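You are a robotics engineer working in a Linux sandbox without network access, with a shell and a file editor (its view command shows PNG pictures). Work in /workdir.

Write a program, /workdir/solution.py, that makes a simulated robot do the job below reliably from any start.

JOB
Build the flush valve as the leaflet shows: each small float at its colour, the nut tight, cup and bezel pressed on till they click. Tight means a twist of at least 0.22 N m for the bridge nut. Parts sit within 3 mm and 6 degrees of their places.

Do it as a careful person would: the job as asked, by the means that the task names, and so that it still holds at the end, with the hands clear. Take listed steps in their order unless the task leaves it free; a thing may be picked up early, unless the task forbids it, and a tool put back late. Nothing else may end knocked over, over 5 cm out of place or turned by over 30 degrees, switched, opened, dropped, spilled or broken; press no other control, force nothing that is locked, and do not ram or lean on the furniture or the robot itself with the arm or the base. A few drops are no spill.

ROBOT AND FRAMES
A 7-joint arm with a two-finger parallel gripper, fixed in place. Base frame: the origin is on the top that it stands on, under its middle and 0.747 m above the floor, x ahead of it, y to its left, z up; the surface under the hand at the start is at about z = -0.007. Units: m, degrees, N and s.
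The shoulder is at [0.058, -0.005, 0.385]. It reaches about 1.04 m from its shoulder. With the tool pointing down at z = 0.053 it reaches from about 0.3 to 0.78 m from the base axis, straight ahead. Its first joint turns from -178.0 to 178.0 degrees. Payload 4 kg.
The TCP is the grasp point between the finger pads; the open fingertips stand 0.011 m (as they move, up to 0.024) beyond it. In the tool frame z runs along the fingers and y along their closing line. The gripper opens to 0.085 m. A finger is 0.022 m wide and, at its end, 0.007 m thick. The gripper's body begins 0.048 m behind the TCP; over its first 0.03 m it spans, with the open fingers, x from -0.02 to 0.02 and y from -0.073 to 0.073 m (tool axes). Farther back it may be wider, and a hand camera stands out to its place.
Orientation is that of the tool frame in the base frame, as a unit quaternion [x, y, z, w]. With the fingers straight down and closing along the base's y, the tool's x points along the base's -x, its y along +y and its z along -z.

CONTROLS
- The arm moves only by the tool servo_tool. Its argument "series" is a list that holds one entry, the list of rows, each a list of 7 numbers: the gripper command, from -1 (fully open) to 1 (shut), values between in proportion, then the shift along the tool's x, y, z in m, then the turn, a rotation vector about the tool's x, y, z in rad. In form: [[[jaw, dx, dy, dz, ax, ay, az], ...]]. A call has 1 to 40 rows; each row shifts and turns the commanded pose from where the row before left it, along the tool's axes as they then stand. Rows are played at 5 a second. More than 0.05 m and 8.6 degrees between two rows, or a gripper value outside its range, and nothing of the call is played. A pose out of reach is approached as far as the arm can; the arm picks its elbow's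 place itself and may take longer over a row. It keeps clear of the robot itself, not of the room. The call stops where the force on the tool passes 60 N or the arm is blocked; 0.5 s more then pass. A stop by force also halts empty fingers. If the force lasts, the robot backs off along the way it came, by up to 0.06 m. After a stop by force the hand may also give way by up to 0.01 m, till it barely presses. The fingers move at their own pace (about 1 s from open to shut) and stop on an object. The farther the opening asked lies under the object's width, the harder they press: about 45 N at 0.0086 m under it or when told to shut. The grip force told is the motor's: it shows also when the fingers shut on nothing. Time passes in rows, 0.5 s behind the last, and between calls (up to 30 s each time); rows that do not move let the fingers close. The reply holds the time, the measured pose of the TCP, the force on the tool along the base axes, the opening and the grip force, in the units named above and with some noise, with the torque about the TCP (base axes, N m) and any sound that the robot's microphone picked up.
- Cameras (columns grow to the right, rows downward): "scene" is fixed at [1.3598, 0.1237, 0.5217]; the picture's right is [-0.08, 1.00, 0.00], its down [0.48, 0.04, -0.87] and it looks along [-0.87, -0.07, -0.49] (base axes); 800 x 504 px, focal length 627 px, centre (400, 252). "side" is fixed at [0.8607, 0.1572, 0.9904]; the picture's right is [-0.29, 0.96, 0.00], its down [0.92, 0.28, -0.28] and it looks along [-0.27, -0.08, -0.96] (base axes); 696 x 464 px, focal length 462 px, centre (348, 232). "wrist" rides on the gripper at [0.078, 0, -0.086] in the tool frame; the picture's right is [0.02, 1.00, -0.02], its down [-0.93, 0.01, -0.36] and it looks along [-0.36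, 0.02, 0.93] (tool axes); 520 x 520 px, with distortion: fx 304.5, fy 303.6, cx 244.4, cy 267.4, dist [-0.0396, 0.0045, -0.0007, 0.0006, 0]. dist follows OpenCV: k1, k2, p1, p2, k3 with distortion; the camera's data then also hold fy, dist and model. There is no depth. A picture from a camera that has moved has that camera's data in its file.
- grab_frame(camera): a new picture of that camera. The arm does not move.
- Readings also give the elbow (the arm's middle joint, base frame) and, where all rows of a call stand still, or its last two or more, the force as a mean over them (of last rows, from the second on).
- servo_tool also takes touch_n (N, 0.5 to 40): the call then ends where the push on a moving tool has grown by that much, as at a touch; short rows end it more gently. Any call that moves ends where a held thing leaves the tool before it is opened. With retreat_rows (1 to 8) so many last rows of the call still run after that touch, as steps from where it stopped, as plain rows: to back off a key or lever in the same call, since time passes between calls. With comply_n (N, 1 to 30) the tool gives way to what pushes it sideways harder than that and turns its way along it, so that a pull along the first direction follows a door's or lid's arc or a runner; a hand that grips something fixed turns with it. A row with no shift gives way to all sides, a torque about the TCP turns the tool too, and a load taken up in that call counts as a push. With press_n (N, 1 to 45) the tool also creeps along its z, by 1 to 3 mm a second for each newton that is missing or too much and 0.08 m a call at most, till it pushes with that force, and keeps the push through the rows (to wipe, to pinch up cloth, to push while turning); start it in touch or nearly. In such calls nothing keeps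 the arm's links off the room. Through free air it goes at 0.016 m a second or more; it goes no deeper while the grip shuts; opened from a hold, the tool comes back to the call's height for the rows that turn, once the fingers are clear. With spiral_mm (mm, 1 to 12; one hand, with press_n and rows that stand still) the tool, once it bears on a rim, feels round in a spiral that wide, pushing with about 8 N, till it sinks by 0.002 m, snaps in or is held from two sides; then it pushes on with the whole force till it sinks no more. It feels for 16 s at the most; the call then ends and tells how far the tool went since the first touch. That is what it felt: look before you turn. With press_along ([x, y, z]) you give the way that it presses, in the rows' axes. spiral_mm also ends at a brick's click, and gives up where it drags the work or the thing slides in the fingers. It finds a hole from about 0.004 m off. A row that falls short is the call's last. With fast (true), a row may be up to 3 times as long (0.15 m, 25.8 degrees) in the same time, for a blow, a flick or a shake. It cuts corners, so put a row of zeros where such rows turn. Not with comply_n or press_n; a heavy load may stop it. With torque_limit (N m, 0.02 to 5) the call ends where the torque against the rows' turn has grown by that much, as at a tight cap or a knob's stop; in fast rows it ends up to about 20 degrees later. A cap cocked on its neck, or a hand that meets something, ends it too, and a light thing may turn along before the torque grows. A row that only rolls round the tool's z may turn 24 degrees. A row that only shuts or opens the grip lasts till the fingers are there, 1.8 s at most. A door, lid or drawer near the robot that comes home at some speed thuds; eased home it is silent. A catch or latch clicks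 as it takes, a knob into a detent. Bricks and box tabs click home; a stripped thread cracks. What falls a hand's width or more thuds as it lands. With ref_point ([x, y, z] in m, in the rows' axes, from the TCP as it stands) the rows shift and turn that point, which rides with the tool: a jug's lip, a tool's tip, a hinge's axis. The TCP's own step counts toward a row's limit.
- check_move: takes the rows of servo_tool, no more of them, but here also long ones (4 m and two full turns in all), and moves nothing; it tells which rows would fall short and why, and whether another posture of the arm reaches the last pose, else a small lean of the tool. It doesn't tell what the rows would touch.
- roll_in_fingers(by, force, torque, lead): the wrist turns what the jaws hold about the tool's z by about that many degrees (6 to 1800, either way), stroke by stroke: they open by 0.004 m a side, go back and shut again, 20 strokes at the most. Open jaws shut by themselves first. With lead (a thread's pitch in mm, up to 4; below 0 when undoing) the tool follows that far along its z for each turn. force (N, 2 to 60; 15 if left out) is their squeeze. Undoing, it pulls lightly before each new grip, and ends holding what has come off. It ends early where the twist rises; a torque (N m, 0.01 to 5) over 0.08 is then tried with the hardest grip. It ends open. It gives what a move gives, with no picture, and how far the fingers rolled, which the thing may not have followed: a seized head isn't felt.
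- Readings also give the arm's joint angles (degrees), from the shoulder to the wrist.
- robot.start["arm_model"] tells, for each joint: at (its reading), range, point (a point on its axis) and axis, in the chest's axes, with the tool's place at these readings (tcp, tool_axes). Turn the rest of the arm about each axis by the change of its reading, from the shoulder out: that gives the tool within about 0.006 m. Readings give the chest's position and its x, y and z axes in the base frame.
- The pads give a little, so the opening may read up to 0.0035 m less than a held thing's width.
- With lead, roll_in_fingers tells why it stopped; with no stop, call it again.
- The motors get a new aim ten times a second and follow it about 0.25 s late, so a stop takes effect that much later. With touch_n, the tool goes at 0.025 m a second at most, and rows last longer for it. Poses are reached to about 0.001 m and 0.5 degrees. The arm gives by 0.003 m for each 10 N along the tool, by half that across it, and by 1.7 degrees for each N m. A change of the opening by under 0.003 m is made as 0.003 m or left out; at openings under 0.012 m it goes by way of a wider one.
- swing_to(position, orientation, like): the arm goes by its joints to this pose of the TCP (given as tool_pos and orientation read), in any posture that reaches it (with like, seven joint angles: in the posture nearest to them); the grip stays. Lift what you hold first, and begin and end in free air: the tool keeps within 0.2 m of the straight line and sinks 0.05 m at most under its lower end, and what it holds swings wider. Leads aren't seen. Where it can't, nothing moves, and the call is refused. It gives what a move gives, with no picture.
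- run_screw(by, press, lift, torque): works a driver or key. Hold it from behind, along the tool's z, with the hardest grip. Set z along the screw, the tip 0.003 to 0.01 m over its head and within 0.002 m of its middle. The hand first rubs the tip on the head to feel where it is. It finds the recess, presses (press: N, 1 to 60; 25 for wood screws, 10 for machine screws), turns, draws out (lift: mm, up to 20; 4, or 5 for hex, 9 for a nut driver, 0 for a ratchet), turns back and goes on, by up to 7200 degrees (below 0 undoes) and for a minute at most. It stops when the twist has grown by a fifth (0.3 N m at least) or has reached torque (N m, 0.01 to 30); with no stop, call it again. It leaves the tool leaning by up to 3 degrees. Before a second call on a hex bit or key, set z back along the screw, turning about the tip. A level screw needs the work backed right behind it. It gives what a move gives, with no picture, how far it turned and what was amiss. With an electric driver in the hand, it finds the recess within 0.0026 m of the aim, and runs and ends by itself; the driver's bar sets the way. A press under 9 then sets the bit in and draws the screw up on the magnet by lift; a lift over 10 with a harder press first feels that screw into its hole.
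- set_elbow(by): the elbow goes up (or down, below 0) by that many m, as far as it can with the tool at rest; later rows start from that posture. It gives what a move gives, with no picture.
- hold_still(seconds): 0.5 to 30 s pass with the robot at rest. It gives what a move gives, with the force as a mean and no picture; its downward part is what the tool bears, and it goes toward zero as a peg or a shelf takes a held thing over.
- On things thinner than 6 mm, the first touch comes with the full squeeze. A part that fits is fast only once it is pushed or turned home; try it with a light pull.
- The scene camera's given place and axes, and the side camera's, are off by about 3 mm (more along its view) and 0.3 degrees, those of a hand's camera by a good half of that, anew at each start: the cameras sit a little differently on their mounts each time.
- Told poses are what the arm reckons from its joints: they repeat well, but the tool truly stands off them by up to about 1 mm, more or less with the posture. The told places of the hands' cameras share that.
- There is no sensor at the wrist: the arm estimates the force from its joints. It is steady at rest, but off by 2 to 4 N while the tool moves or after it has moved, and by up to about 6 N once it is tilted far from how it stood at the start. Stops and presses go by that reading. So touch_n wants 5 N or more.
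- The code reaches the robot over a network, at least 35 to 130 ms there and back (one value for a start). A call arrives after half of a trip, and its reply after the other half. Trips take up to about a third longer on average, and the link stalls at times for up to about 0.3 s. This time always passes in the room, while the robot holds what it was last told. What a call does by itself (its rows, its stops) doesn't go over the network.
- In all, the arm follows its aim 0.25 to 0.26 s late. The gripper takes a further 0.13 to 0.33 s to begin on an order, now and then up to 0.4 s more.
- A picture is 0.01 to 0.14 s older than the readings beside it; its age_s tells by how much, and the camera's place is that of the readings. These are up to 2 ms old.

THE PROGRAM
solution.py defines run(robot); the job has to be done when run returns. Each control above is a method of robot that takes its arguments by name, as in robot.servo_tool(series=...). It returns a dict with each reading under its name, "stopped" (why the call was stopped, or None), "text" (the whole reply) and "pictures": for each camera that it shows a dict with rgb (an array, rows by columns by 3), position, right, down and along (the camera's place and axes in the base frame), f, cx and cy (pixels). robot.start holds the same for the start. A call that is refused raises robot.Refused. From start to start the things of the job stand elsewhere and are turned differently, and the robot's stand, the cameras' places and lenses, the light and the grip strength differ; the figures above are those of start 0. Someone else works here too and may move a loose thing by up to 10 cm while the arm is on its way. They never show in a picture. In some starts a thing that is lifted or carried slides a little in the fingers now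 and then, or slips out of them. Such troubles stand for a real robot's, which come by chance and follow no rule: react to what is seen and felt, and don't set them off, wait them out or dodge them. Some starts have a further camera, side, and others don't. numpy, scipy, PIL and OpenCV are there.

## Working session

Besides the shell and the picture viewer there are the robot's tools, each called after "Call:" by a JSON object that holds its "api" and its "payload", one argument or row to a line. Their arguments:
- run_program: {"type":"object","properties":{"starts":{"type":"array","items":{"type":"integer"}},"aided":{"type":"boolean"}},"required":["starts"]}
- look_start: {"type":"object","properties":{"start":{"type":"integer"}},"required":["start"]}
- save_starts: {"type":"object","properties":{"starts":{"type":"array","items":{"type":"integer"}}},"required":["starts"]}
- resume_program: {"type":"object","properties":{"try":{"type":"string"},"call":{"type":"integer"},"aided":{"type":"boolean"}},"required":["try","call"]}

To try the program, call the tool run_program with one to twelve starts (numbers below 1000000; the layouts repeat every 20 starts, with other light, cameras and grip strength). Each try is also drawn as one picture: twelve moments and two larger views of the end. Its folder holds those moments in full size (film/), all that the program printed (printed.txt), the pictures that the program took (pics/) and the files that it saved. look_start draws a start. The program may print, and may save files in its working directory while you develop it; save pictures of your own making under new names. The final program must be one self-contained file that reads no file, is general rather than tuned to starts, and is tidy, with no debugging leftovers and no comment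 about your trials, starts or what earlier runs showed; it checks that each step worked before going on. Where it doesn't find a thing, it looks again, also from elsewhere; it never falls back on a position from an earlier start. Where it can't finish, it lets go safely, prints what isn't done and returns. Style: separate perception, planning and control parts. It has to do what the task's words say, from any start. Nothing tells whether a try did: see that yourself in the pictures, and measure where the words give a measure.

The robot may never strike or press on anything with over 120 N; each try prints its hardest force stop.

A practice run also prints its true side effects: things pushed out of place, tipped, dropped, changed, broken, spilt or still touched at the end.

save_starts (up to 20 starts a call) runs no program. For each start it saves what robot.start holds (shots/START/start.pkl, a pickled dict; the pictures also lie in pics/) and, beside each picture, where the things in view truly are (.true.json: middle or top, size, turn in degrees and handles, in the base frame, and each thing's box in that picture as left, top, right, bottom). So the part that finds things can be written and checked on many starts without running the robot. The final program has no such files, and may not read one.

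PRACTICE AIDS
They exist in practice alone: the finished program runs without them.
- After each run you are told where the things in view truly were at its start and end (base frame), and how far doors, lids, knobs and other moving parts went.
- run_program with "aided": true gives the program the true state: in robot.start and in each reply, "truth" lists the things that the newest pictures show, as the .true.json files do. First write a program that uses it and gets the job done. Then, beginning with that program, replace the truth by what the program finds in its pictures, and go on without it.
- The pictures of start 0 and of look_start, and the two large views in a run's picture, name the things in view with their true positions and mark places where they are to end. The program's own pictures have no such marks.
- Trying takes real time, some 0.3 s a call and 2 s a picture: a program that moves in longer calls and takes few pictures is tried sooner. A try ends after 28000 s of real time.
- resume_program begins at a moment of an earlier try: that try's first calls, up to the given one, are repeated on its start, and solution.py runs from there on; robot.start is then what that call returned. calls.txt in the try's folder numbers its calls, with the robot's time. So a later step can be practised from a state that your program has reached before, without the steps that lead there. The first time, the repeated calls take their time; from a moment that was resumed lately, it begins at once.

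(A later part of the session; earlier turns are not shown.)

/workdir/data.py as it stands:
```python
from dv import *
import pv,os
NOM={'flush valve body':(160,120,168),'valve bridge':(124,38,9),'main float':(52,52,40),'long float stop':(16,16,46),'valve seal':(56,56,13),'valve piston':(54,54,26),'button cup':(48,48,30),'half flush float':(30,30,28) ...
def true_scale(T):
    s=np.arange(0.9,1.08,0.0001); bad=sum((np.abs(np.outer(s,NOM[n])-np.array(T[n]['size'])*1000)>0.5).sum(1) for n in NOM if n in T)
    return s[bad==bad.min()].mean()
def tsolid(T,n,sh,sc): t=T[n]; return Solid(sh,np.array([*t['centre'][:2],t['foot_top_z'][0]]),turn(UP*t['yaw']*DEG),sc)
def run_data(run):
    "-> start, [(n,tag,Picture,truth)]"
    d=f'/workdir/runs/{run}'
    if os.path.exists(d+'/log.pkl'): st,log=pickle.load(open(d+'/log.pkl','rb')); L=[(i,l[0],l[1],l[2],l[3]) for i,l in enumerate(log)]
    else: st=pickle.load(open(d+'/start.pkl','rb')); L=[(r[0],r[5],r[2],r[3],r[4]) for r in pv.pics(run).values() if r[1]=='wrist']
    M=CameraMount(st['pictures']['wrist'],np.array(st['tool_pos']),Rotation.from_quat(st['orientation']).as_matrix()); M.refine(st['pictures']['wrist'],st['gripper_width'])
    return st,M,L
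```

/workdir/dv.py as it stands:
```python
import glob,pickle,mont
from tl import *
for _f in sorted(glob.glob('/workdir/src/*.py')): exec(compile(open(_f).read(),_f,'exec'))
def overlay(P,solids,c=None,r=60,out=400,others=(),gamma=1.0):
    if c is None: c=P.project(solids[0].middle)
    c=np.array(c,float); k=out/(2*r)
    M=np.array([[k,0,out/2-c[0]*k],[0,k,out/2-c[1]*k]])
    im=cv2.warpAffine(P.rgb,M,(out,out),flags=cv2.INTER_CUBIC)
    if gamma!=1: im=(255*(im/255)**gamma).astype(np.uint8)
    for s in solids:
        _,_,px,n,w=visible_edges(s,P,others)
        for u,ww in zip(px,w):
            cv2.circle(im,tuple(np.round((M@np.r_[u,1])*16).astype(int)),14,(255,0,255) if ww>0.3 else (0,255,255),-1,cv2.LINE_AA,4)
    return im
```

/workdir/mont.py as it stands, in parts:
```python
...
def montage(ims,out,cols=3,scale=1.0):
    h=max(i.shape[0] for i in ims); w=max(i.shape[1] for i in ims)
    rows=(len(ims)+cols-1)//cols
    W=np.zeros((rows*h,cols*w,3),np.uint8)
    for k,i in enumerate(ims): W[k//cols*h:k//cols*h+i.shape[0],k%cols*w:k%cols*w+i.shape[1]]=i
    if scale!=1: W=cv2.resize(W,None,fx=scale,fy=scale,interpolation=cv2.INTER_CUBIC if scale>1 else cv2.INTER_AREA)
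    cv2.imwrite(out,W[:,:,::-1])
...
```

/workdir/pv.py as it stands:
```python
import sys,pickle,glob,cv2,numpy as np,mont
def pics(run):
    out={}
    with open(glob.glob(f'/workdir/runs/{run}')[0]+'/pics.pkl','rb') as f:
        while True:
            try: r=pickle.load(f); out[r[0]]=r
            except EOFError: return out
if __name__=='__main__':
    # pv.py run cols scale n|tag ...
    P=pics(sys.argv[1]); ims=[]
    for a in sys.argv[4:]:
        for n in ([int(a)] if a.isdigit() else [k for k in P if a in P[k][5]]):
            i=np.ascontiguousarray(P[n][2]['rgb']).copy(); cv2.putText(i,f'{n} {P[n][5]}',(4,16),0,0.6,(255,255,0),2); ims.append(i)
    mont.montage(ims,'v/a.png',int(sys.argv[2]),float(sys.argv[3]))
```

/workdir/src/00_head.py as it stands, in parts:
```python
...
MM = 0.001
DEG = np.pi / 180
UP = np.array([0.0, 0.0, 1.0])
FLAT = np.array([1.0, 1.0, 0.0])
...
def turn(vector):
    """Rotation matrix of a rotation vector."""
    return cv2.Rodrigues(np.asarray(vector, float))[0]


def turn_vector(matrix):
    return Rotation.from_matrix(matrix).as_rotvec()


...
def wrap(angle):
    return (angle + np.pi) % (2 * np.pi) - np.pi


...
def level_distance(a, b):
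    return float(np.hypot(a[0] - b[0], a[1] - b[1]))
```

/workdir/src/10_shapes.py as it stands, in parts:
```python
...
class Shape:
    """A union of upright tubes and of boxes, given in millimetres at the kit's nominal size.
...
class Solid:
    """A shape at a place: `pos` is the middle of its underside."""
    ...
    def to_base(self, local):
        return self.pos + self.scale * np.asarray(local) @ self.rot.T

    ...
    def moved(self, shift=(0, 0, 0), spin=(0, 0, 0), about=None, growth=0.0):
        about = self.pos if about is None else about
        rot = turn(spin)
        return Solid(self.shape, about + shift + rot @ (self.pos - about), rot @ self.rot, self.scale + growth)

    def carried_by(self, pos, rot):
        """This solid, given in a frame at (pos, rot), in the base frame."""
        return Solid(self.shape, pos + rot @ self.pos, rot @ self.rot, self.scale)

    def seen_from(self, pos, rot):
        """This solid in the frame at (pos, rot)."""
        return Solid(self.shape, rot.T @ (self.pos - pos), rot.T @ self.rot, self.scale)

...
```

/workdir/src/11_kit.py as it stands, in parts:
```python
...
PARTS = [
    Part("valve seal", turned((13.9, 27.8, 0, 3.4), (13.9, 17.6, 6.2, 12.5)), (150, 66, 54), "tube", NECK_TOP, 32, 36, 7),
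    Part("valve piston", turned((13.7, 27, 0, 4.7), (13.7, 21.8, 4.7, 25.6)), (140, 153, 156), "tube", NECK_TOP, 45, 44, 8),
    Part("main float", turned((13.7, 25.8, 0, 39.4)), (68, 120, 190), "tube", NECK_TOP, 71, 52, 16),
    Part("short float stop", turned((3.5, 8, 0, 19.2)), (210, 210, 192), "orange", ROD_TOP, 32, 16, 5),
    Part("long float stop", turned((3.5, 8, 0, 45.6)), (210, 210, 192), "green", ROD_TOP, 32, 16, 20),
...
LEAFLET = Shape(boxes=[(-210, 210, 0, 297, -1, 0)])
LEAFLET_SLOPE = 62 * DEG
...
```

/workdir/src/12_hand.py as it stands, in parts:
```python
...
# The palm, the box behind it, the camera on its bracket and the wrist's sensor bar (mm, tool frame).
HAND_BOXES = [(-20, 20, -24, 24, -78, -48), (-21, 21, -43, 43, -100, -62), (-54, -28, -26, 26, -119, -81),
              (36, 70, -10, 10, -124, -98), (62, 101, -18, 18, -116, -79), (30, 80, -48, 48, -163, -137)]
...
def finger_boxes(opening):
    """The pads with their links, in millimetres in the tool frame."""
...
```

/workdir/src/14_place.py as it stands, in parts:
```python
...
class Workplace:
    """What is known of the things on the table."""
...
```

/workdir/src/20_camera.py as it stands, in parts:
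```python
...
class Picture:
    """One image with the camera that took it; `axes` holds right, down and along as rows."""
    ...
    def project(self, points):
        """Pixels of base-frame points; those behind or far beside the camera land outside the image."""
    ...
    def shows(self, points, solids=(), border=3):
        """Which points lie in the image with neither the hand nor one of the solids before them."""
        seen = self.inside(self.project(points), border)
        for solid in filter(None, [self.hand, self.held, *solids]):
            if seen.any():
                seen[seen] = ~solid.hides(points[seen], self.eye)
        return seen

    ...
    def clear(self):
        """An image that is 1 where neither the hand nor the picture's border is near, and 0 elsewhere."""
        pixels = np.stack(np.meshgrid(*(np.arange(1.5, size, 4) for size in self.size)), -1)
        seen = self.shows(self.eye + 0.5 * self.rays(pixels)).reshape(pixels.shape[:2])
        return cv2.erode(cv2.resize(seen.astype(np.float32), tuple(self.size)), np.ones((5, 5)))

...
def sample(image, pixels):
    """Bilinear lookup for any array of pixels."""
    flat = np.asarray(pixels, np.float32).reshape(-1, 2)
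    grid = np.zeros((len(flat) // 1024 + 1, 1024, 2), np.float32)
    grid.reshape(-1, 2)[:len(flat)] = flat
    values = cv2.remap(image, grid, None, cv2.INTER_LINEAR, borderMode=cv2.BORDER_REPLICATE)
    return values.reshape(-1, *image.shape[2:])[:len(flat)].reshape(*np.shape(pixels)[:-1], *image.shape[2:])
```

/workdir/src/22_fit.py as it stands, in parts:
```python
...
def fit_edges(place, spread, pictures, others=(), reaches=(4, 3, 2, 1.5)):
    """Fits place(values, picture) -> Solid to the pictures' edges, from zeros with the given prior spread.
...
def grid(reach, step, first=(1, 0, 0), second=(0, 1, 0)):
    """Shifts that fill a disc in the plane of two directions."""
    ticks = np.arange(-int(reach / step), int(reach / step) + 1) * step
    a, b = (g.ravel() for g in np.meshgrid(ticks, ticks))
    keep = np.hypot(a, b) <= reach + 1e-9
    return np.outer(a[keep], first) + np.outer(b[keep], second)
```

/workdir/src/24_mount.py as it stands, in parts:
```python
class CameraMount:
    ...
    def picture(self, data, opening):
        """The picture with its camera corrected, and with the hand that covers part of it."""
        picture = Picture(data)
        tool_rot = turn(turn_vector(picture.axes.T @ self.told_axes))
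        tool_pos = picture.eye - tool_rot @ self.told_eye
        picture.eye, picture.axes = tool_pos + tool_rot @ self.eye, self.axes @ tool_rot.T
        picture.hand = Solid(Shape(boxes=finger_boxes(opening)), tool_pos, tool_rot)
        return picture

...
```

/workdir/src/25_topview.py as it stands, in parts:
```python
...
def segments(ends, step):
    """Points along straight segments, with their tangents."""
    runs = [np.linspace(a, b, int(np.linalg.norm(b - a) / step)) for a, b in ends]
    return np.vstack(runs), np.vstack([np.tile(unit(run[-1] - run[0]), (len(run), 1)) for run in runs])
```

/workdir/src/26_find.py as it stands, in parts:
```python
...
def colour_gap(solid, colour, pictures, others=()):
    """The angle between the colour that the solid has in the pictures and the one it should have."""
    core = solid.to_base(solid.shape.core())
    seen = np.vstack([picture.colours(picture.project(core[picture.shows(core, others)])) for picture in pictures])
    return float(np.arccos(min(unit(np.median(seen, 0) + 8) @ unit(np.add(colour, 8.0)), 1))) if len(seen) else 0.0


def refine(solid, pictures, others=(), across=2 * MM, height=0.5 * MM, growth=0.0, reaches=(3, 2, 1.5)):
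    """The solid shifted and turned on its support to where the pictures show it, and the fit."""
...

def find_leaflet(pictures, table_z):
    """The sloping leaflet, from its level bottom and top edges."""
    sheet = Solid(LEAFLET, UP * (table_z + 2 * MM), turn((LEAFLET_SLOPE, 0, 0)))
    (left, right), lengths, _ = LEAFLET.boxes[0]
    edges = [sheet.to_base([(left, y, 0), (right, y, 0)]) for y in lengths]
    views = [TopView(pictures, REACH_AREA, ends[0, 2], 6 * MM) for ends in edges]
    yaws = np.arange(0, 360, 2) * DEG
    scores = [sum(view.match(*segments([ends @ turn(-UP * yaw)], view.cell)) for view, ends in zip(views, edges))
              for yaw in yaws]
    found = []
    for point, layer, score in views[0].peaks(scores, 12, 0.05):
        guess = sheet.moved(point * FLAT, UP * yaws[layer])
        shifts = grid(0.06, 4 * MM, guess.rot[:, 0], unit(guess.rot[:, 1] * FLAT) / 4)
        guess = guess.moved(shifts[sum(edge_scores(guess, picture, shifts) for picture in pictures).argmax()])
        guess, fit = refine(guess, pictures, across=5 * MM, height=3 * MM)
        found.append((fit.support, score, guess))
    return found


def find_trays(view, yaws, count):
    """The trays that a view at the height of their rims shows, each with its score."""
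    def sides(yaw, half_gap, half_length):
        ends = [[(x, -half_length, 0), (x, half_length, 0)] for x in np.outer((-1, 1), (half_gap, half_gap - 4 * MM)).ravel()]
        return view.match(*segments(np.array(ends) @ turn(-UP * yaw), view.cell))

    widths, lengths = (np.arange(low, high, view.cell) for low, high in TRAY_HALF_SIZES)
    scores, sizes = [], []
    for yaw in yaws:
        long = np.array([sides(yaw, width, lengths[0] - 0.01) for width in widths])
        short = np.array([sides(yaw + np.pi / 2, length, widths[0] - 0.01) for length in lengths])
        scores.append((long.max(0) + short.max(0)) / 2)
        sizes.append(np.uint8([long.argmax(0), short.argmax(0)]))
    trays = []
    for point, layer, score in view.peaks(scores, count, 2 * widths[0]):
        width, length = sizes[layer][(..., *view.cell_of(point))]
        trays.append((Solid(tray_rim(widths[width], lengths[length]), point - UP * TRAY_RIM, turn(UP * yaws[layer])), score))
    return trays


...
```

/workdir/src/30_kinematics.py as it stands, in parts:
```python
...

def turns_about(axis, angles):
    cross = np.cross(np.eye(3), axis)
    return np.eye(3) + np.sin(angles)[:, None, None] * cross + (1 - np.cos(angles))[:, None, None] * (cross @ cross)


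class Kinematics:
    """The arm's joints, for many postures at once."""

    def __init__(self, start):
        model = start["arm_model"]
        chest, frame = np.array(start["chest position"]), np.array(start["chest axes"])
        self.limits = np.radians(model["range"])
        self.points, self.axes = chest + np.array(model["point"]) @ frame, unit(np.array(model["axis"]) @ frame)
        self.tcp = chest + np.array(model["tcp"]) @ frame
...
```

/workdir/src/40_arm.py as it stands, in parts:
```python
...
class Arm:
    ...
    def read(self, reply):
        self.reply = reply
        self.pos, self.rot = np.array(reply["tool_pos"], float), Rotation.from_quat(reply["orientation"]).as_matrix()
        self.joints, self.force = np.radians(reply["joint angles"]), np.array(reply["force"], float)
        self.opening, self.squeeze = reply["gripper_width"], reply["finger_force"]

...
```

View /workdir/v/a.png

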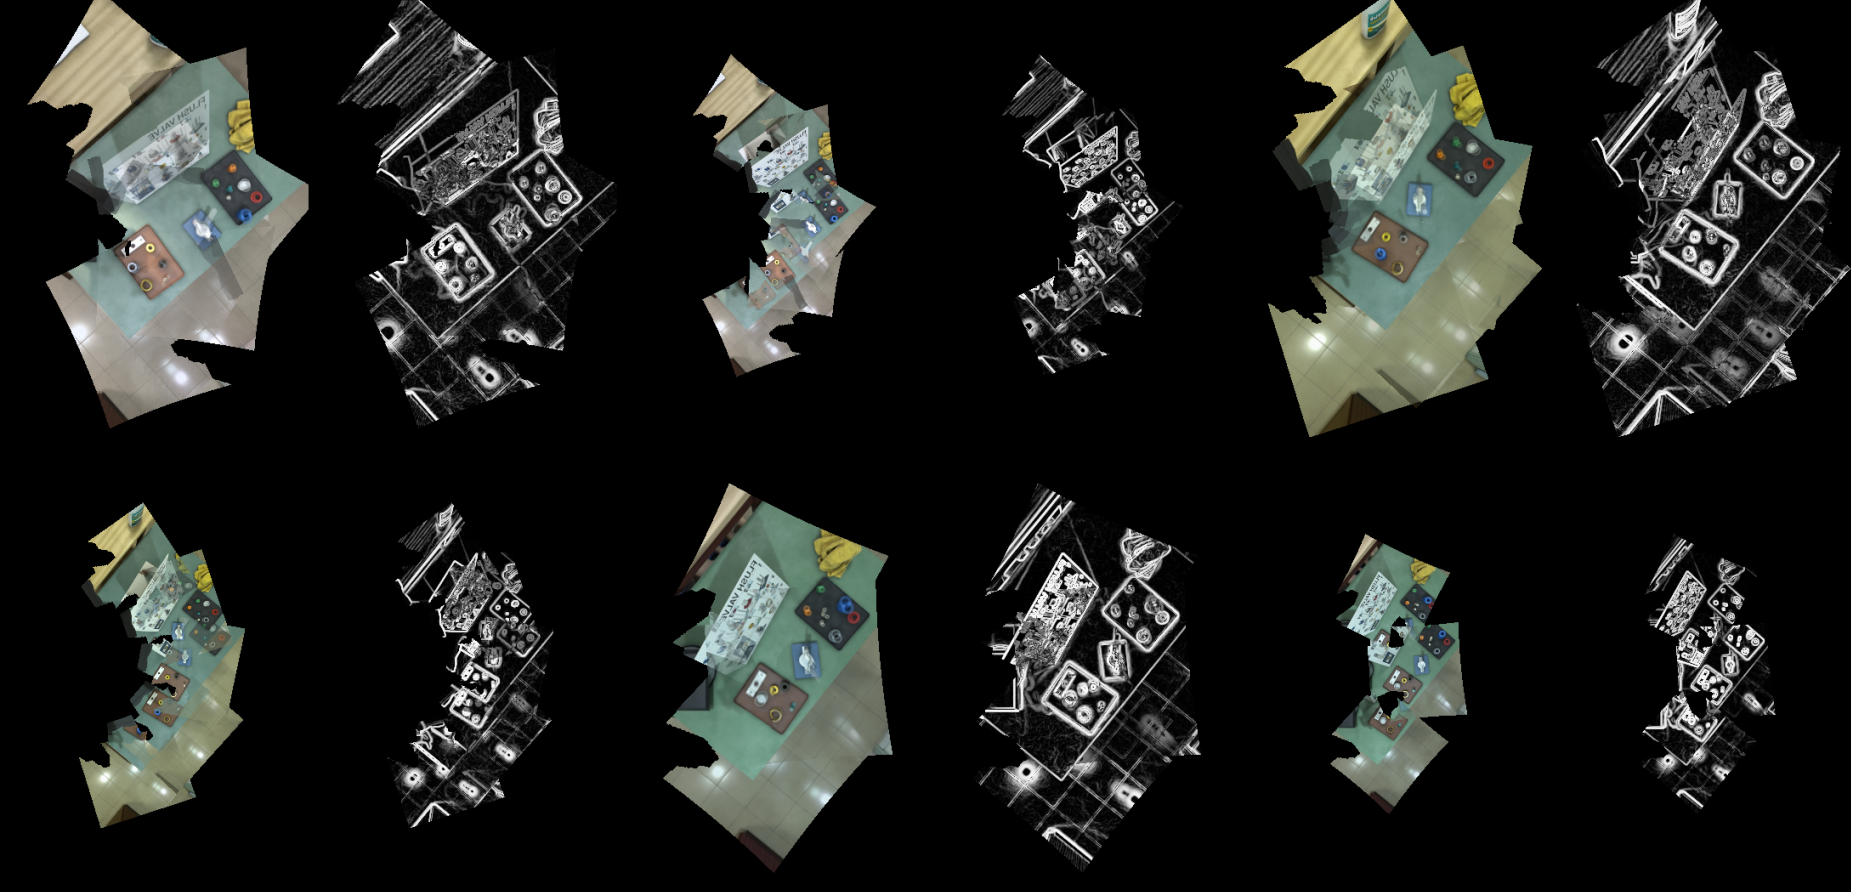

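```bash
cd /workdir && python3 - <<'E'
p='src/26_find.py'; s=open(p).read()
a=s.index('def find_leaflet'); b=s.index('def find_trays')
s=s[:a]+'''def paper_contrast(picture, poses, inner, outer):
    """For each pose (x, y, yaw), how much whiter the picture is at the inner points than at the outer ones."""
    whiteness = np.log(cv2.morphologyEx(picture.smooth.min(-1), cv2.MORPH_CLOSE, np.ones((11, 11))) + 10)
    shifts, rots = (poses * FLAT)[:, None], turns_about(UP, -poses[:, 2])
    inner, outer = (picture.project(points @ rots + shifts) for points in (inner, outer))
    steps = np.clip((sample(whiteness, inner) - sample(whiteness, outer)) / 0.3, -1, 1) - 0.3
    return (steps * sample(picture.clear, inner) * sample(picture.clear, outer)).mean(1)


def find_leaflet(pictures, table_z):
    """The sloping leaflet, or None. The best of many poses are narrowed down to where its border shows."""
    sheet = Solid(LEAFLET, UP * (table_z + 2 * MM), turn((LEAFLET_SLOPE, 0, 0)))
    (left, right), (bottom, top), _ = LEAFLET.boxes[0]
    corners = np.array([(left, bottom, 0), (right, bottom, 0), (right, top, 0), (left, top, 0)])
    border, tangents = segments([(a + (b - a) / 8, b + (a - b) / 8) for a, b in zip(corners, np.roll(corners, -1, 0))], 0.05)
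    poses = np.vstack([grid(0.8, 0.045) + (0.3, 0, yaw) for yaw in np.arange(0, 360, 12) * DEG])
    nudges = np.vstack([grid(1, 0.5) + UP * yaw for yaw in np.linspace(-4, 4, 5)])
    for margin in (40 * MM, 25 * MM, 14 * MM, 8 * MM, 4 * MM):
        inner, outer = (sheet.to_base(border + side * margin * np.cross(tangents, UP)) for side in (-1, 1))
        scores = sum(paper_contrast(picture, poses, inner, outer) for picture in pictures)
        best = poses[np.argsort(-scores)[:60]]
        poses = (best[:, None] + margin * nudges).reshape(-1, 3)
    return sheet.moved(best[0] * FLAT, best[0] * UP), scores.max()


'''+s[b:]
open(p,'w').write(s)
p='src/30_kinematics.py'; s=open(p).read()
a=s.index('def turns_about'); b=s.index('class Kinematics'); f=s[a:b]; s=s[:a]+s[b:]; open(p,'w').write(s)
p='src/00_head.py'; s=open(p).read(); s=s.replace('def turn_vector',f+'def turn_vector'); open(p,'w').write(s)
p='src/24_mount.py'; s=open(p).read(); s=s.replace('Shape(boxes=finger_boxes(opening))','Shape(boxes=finger_boxes(opening) + [PALM_BOX])'); open(p,'w').write(s)
p='src/12_hand.py'; s=open(p).read(); s=s.replace('''HAND_BOXES = [(-20, 20, -24, 24, -78, -48), (-21''','''PALM_BOX = (-20, 20, -24, 24, -78, -48)
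HAND_BOXES = [PALM_BOX, (-21'''); open(p,'w').write(s)
E
cat > d2.py <<'E'
from data import *
import time,sys
ims=[]
for run in [f'005_start{s}' for s in range(20,30)]+[f'010_start{s}' for s in range(10,16)]:
    st,M,L=run_data(run); ov=[l for l in L if l[1]=='over']; T=L[-1][4]; sc=true_scale(T); tz=T['flush valve body']['foot_top_z'][0]
    P=[M.picture(l[2],l[3]) for l in ov]; S=Picture(st['pictures']['scene']); pl=Workplace()
    ims.append(np.uint8(P[1].rgb*(1-0.5*P[1].clear[...,None]*(1,0,0))**2))
    Lf=tsolid(T,'flush valve leaflet',LEAFLET,1); p=Lf.to_base([0,-.0965,.002]); o=[]
    for PP in (P+[S],[S]):
        t=time.time(); f,score=find_leaflet(PP,tz); o.append(('%.1fs %.2f'%(time.time()-t,score),int(level_distance(f.pos,p)/MM),int(wrap(f.yaw-Lf.yaw)/DEG)))
    print(run,o)
mont.montage(ims[:8],'v/a.png',4,0.7)
E
python3 d2.py
```

```text
005_start20 [('1.0s 0.48', 1, 0), ('0.2s 0.42', 13, 0)]
005_start21 [('1.0s 0.78', 2, 0), ('0.2s 0.48', 11, 0)]
005_start22 [('1.0s 0.75', 3, 0), ('0.2s 0.49', 5, 0)]
005_start23 [('1.1s 1.21', 2, 0), ('0.2s 0.55', 4, 0)]
005_start24 [('1.1s 0.78', 5, 0), ('0.2s 0.48', 13, -1)]
005_start25 [('1.1s 0.98', 2, 0), ('0.2s 0.62', 7, 0)]
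005_start26 [('1.1s 0.63', 9, 0), ('0.2s 0.55', 12, 0)]
005_start27 [('1.1s 0.90', 4, 0), ('0.2s 0.55', 10, 0)]
005_start28 [('1.0s 0.91', 0, 0), ('0.2s 0.56', 11, 0)]
005_start29 [('1.0s 0.69', 1, 0), ('0.2s 0.17', 78, 5)]
010_start10 [('0.7s 0.35', 3, 0), ('0.2s 0.30', 13, -1)]
010_start11 [('0.7s 0.87', 3, 0), ('0.1s 0.56', 2, 1)]
010_start12 [('0.6s 0.65', 5, 0), ('0.1s 0.49', 12, 0)]
010_start13 [('0.6s 0.98', 1, 0), ('0.2s 0.48', 15, 0)]
010_start14 [('0.6s 0.35', 3, 0), ('0.1s 0.28', 10, 0)]
010_start15 [('0.6s 0.92', 3, 0), ('0.1s 0.61', 7, 0)]
```

View /workdir/v/a.png

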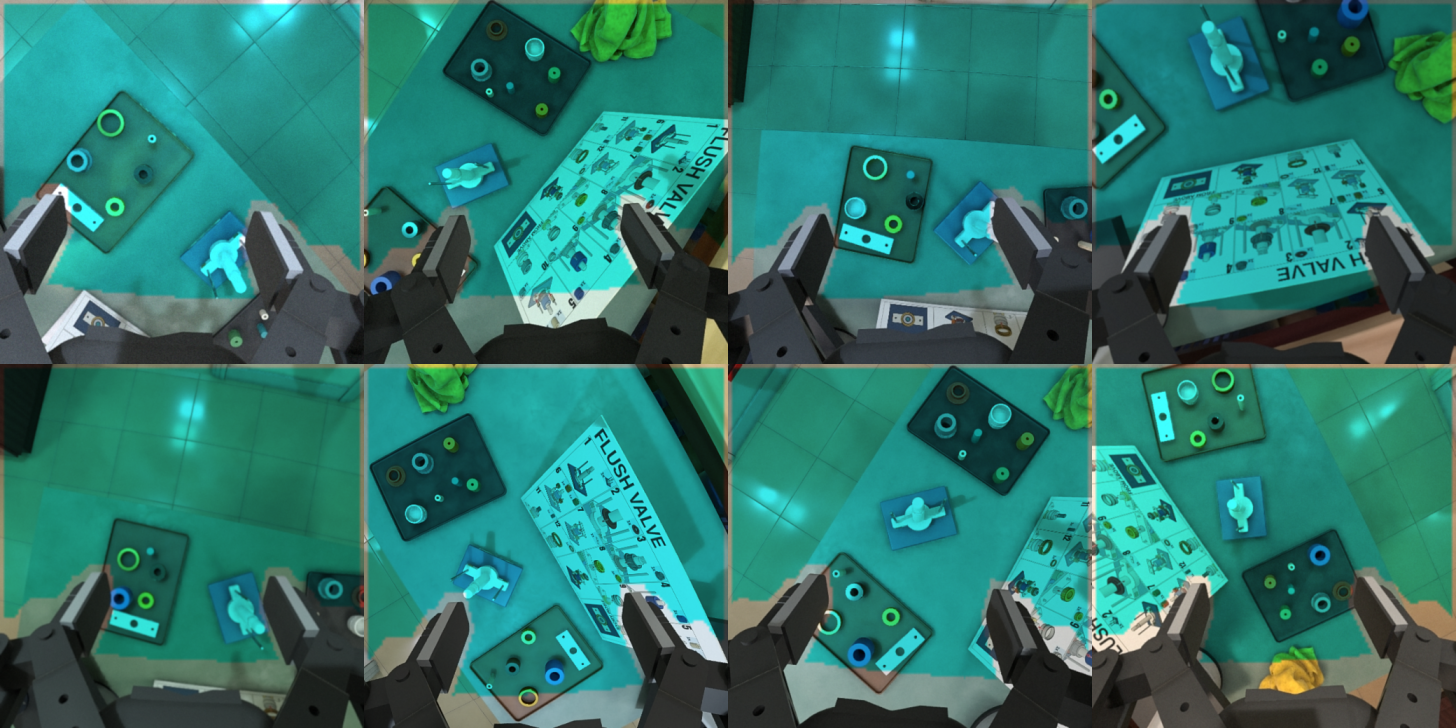

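```bash
cd /workdir && cat > d4.py <<'E'
from data import *
import collections
PN={p.name:p for p in PARTS}
sup=collections.defaultdict(list); dif=collections.defaultdict(list)
for run in ['009_start0','009_start1']+[f'010_start{s}' for s in range(10,16)]:
    st,M,L=run_data(run); sc=true_scale(L[2][4]); tz=L[2][4]['flush valve body']['foot_top_z'][0]
    for n,tag,pd,op,T in L:
        k,_,name=tag.partition(' ')
        if name not in PN: continue
        P=M.picture(pd,op); part=PN[name]; s=tsolid(T,name,part.shape,sc)
        if k in('hover','low','shut') and T[name]['tilt']<3:
            s2,f=refine(s,[P]); sup[name,k].append((f.support,colour_gap(s2,part.colour,[P])/DEG))
        if k=='shut': h=s2.seen_from(P.hand.pos,P.hand.rot); t0=(np.array(T[name]['centre'])-P.hand.pos)@P.hand.rot; ref=None
        if k in('shut','sight','over'):
            side=np.cross((0,1,0),h.axis)
            def at(v): return h.moved(v[0]*side+(0,v[1],0)+v[2]*h.axis,(0,v[3],0)+v[4]*side,h.middle)
            f=fit_edges(lambda v,p:at(v).carried_by(p.hand.pos,p.hand.rot),[2*MM,0.3*MM,2*MM,3*DEG,0.3*DEG],[P]); v=np.r_[f.values[:3]/MM,f.values[3]/DEG]
            if ref is None: ref=v; continue
            d=((np.array(T[name]['centre'])-P.hand.pos)@P.hand.rot-t0)/MM; d=np.array([d@side,d[1],d@h.axis])
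            if np.abs(d).max()>1.6 or T[name]['tilt']>1: print(run,tag,'true',d.round(1),T[name]['tilt'],'fit',(v-ref).round(1),'tilt %.0f'%np.degrees(np.arcsin(P.hand.rot[2,0])))
            else: dif[name].append(np.r_[v-ref,f.support])
for p in PARTS:
    d=np.array(dif[p.name])
    print('%-17s'%p.name,*[(k,np.min(sup[p.name,k],0)[0].round(2).item(),np.median(sup[p.name,k],0)[0].round(2).item(),int(np.max(sup[p.name,k],0)[1])) for k in('hover','low','shut')],'rms',np.sqrt((d[:,:4]**2).mean(0)).round(2),'max',np.abs(d[:,:4]).max(0).round(1),d[:,4].min().round(2))
E
python3 d4.py
```

```text
009_start0 sight short float stop true [ 1.7  0.  -0.2] 0 fit [-0.2  0.   0.2  1.4] tilt 38
009_start0 over long float stop true [3.  0.3 1.2] 22 fit [-0.1 -0.   0.3 -0.6] tilt 30
010_start11 sight half flush float true [ 0.1 -1.7 -0.6] 0 fit [-0.5 -0.  -0.1  2.2] tilt 30
010_start11 sight button cup true [ 4.3 -0.8 -0.6] 1 fit [-1.2  0.   1.8  1.6] tilt 10
010_start11 sight button cup true [ 3.9  0.1 -0.6] 1 fit [-1.4 -0.1  2.2  1.8] tilt 10
010_start11 over button cup true [ 3.6 -0.1 -1.1] 1 fit [-1.2  0.   1.7  1.6] tilt 10
010_start11 sight ring button true [ 1.6  0.8 -0.6] 2 fit [ 0.9  0.  -0.3  2.3] tilt 31
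010_start11 sight ring button true [ 1.2  0.3 -0.3] 2 fit [ 0.9 -0.  -0.2  2.2] tilt 30
010_start11 over ring button true [1.3 0.1 0.4] 2 fit [0.8 0.  0.3 2.7] tilt 31
010_start12 sight button cup true [-0.1  0.3 -0.6] 2 fit [-0.4  0.1  0.7 -1.1] tilt 10
010_start12 sight button cup true [-0.1  0.3 -0.5] 2 fit [-0.6  0.1  0.8 -0.7] tilt 10
010_start12 over button cup true [ 0.5  0.7 -0.4] 2 fit [-0.2  0.   0.3 -1.4] tilt 10
010_start14 sight full flush float true [ 1.  -0.5  2.7] 1 fit [1.6 0.  1.7 1.4] tilt 20
010_start14 sight full flush float true [1.4 0.  2.9] 1 fit [1.7 0.  1.6 1.3] tilt 20
010_start14 over full flush float true [ 1.  -0.2  2.5] 1 fit [1.6 0.  1.6 1.3] tilt 20
010_start15 sight centre button true [ 0.5 -0.1 -2.1] 0 fit [ 0.2 -0.2 -0.2  0.5] tilt 30
010_start15 over centre button true [ 1.1  0.4 -2.1] 0 fit [-0.1 -0.   0.6 -0.1] tilt 30
valve seal        ('hover', 0.9, 0.92, 4) ('low', 0.64, 0.8, 4) ('shut', 0.4, 0.61, 5) rms [0.49 0.19 0.59 1.35] max [0.9 0.4 1.  3.5] 0.39
valve piston      ('hover', 0.79, 0.93, 5) ('low', 0.82, 0.86, 7) ('shut', 0.7, 0.82, 6) rms [0.28 0.07 0.4  0.53] max [0.7 0.1 1.2 0.9] 0.6
main float        ('hover', 0.96, 0.98, 5) ('low', 0.84, 0.92, 6) ('shut', 0.83, 0.86, 5) rms [0.23 0.04 0.29 0.16] max [0.8 0.1 1.2 0.4] 0.68
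short float stop  ('hover', 0.91, 0.94, 5) ('low', 0.82, 0.93, 5) ('shut', 0.65, 0.86, 7) rms [0.16 0.05 0.39 0.98] max [0.4 0.1 0.9 2.5] 0.78
long float stop   ('hover', 0.92, 0.95, 4) ('low', 0.83, 0.93, 3) ('shut', 0.71, 0.77, 3) rms [0.08 0.05 0.91 0.14] max [0.1 0.2 1.7 0.3] 0.72
full flush float  ('hover', 0.81, 0.96, 5) ('low', 0.93, 0.96, 6) ('shut', 0.72, 0.87, 5) rms [0.35 0.05 0.47 0.76] max [1.6 0.2 1.3 2.8] 0.82
half flush float  ('hover', 0.9, 0.96, 5) ('low', 0.76, 0.93, 5) ('shut', 0.68, 0.78, 5) rms [0.33 0.05 0.66 1.29] max [0.9 0.2 1.7 3.5] 0.69
valve bridge      ('hover', 0.96, 0.99, 4) ('low', 0.36, 1.0, 5) ('shut', 0.56, 0.99, 5) rms [0.78 0.06 0.99 0.41] max [2.5 0.1 3.2 1.3] 0.55
bridge nut        ('hover', 0.93, 0.94, 7) ('low', 0.87, 0.91, 7) ('shut', 0.76, 0.91, 8) rms [0.3  0.04 0.59 0.72] max [1.  0.1 2.4 2.8] 0.65
button cup        ('hover', 0.73, 0.86, 4) ('low', 0.67, 0.81, 4) ('shut', 0.57, 0.71, 5) rms [0.25 0.09 0.27 0.28] max [0.9 0.2 0.8 0.8] 0.58
ring button       ('hover', 0.57, 0.79, 6) ('low', 0.75, 0.81, 6) ('shut', 0.69, 0.72, 5) rms [0.23 0.06 0.58 0.56] max [0.4 0.1 1.3 0.9] 0.72
centre button     ('hover', 0.91, 0.94, 3) ('low', 0.73, 0.91, 4) ('shut', 0.73, 0.84, 6) rms [0.1  0.09 0.64 0.43] max [0.2 0.3 1.2 1.1] 0.74
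button bezel      ('hover', 0.77, 0.88, 7) ('low', 0.56, 0.68, 7) ('shut', 0.31, 0.65, 7) rms [0.25 0.08 0.79 1.22] max [0.6 0.2 2.1 2.6] 0.58
```

```bash
cd /workdir && cat > d5.py <<'E'
from data import *
import sys
PN={p.name:p for p in PARTS}; ims=[]
for name in sys.argv[2:]:
  for run in [f'010_start{s}' for s in (11,13,14,15)]:
    st,M,L=run_data(run); sc=true_scale(L[2][4])
    n,tag,pd,op,T=[l for l in L if l[1]==sys.argv[1]+' '+name][-1]
    P=M.picture(pd,op); part=PN[name]; s=tsolid(T,name,part.shape,sc); s2,f=refine(s,[P],height=2*MM)
    im=overlay(P,[s2],r=105,out=460); cv2.putText(im,'%.2f'%f.support,(4,20),0,0.7,(255,255,0),2); ims.append(im)
mont.montage(ims,'v/a.png',4,1)
E
python3 d5.py shut "valve seal" "button cup" "button bezel"
```

```text
(no output)
```

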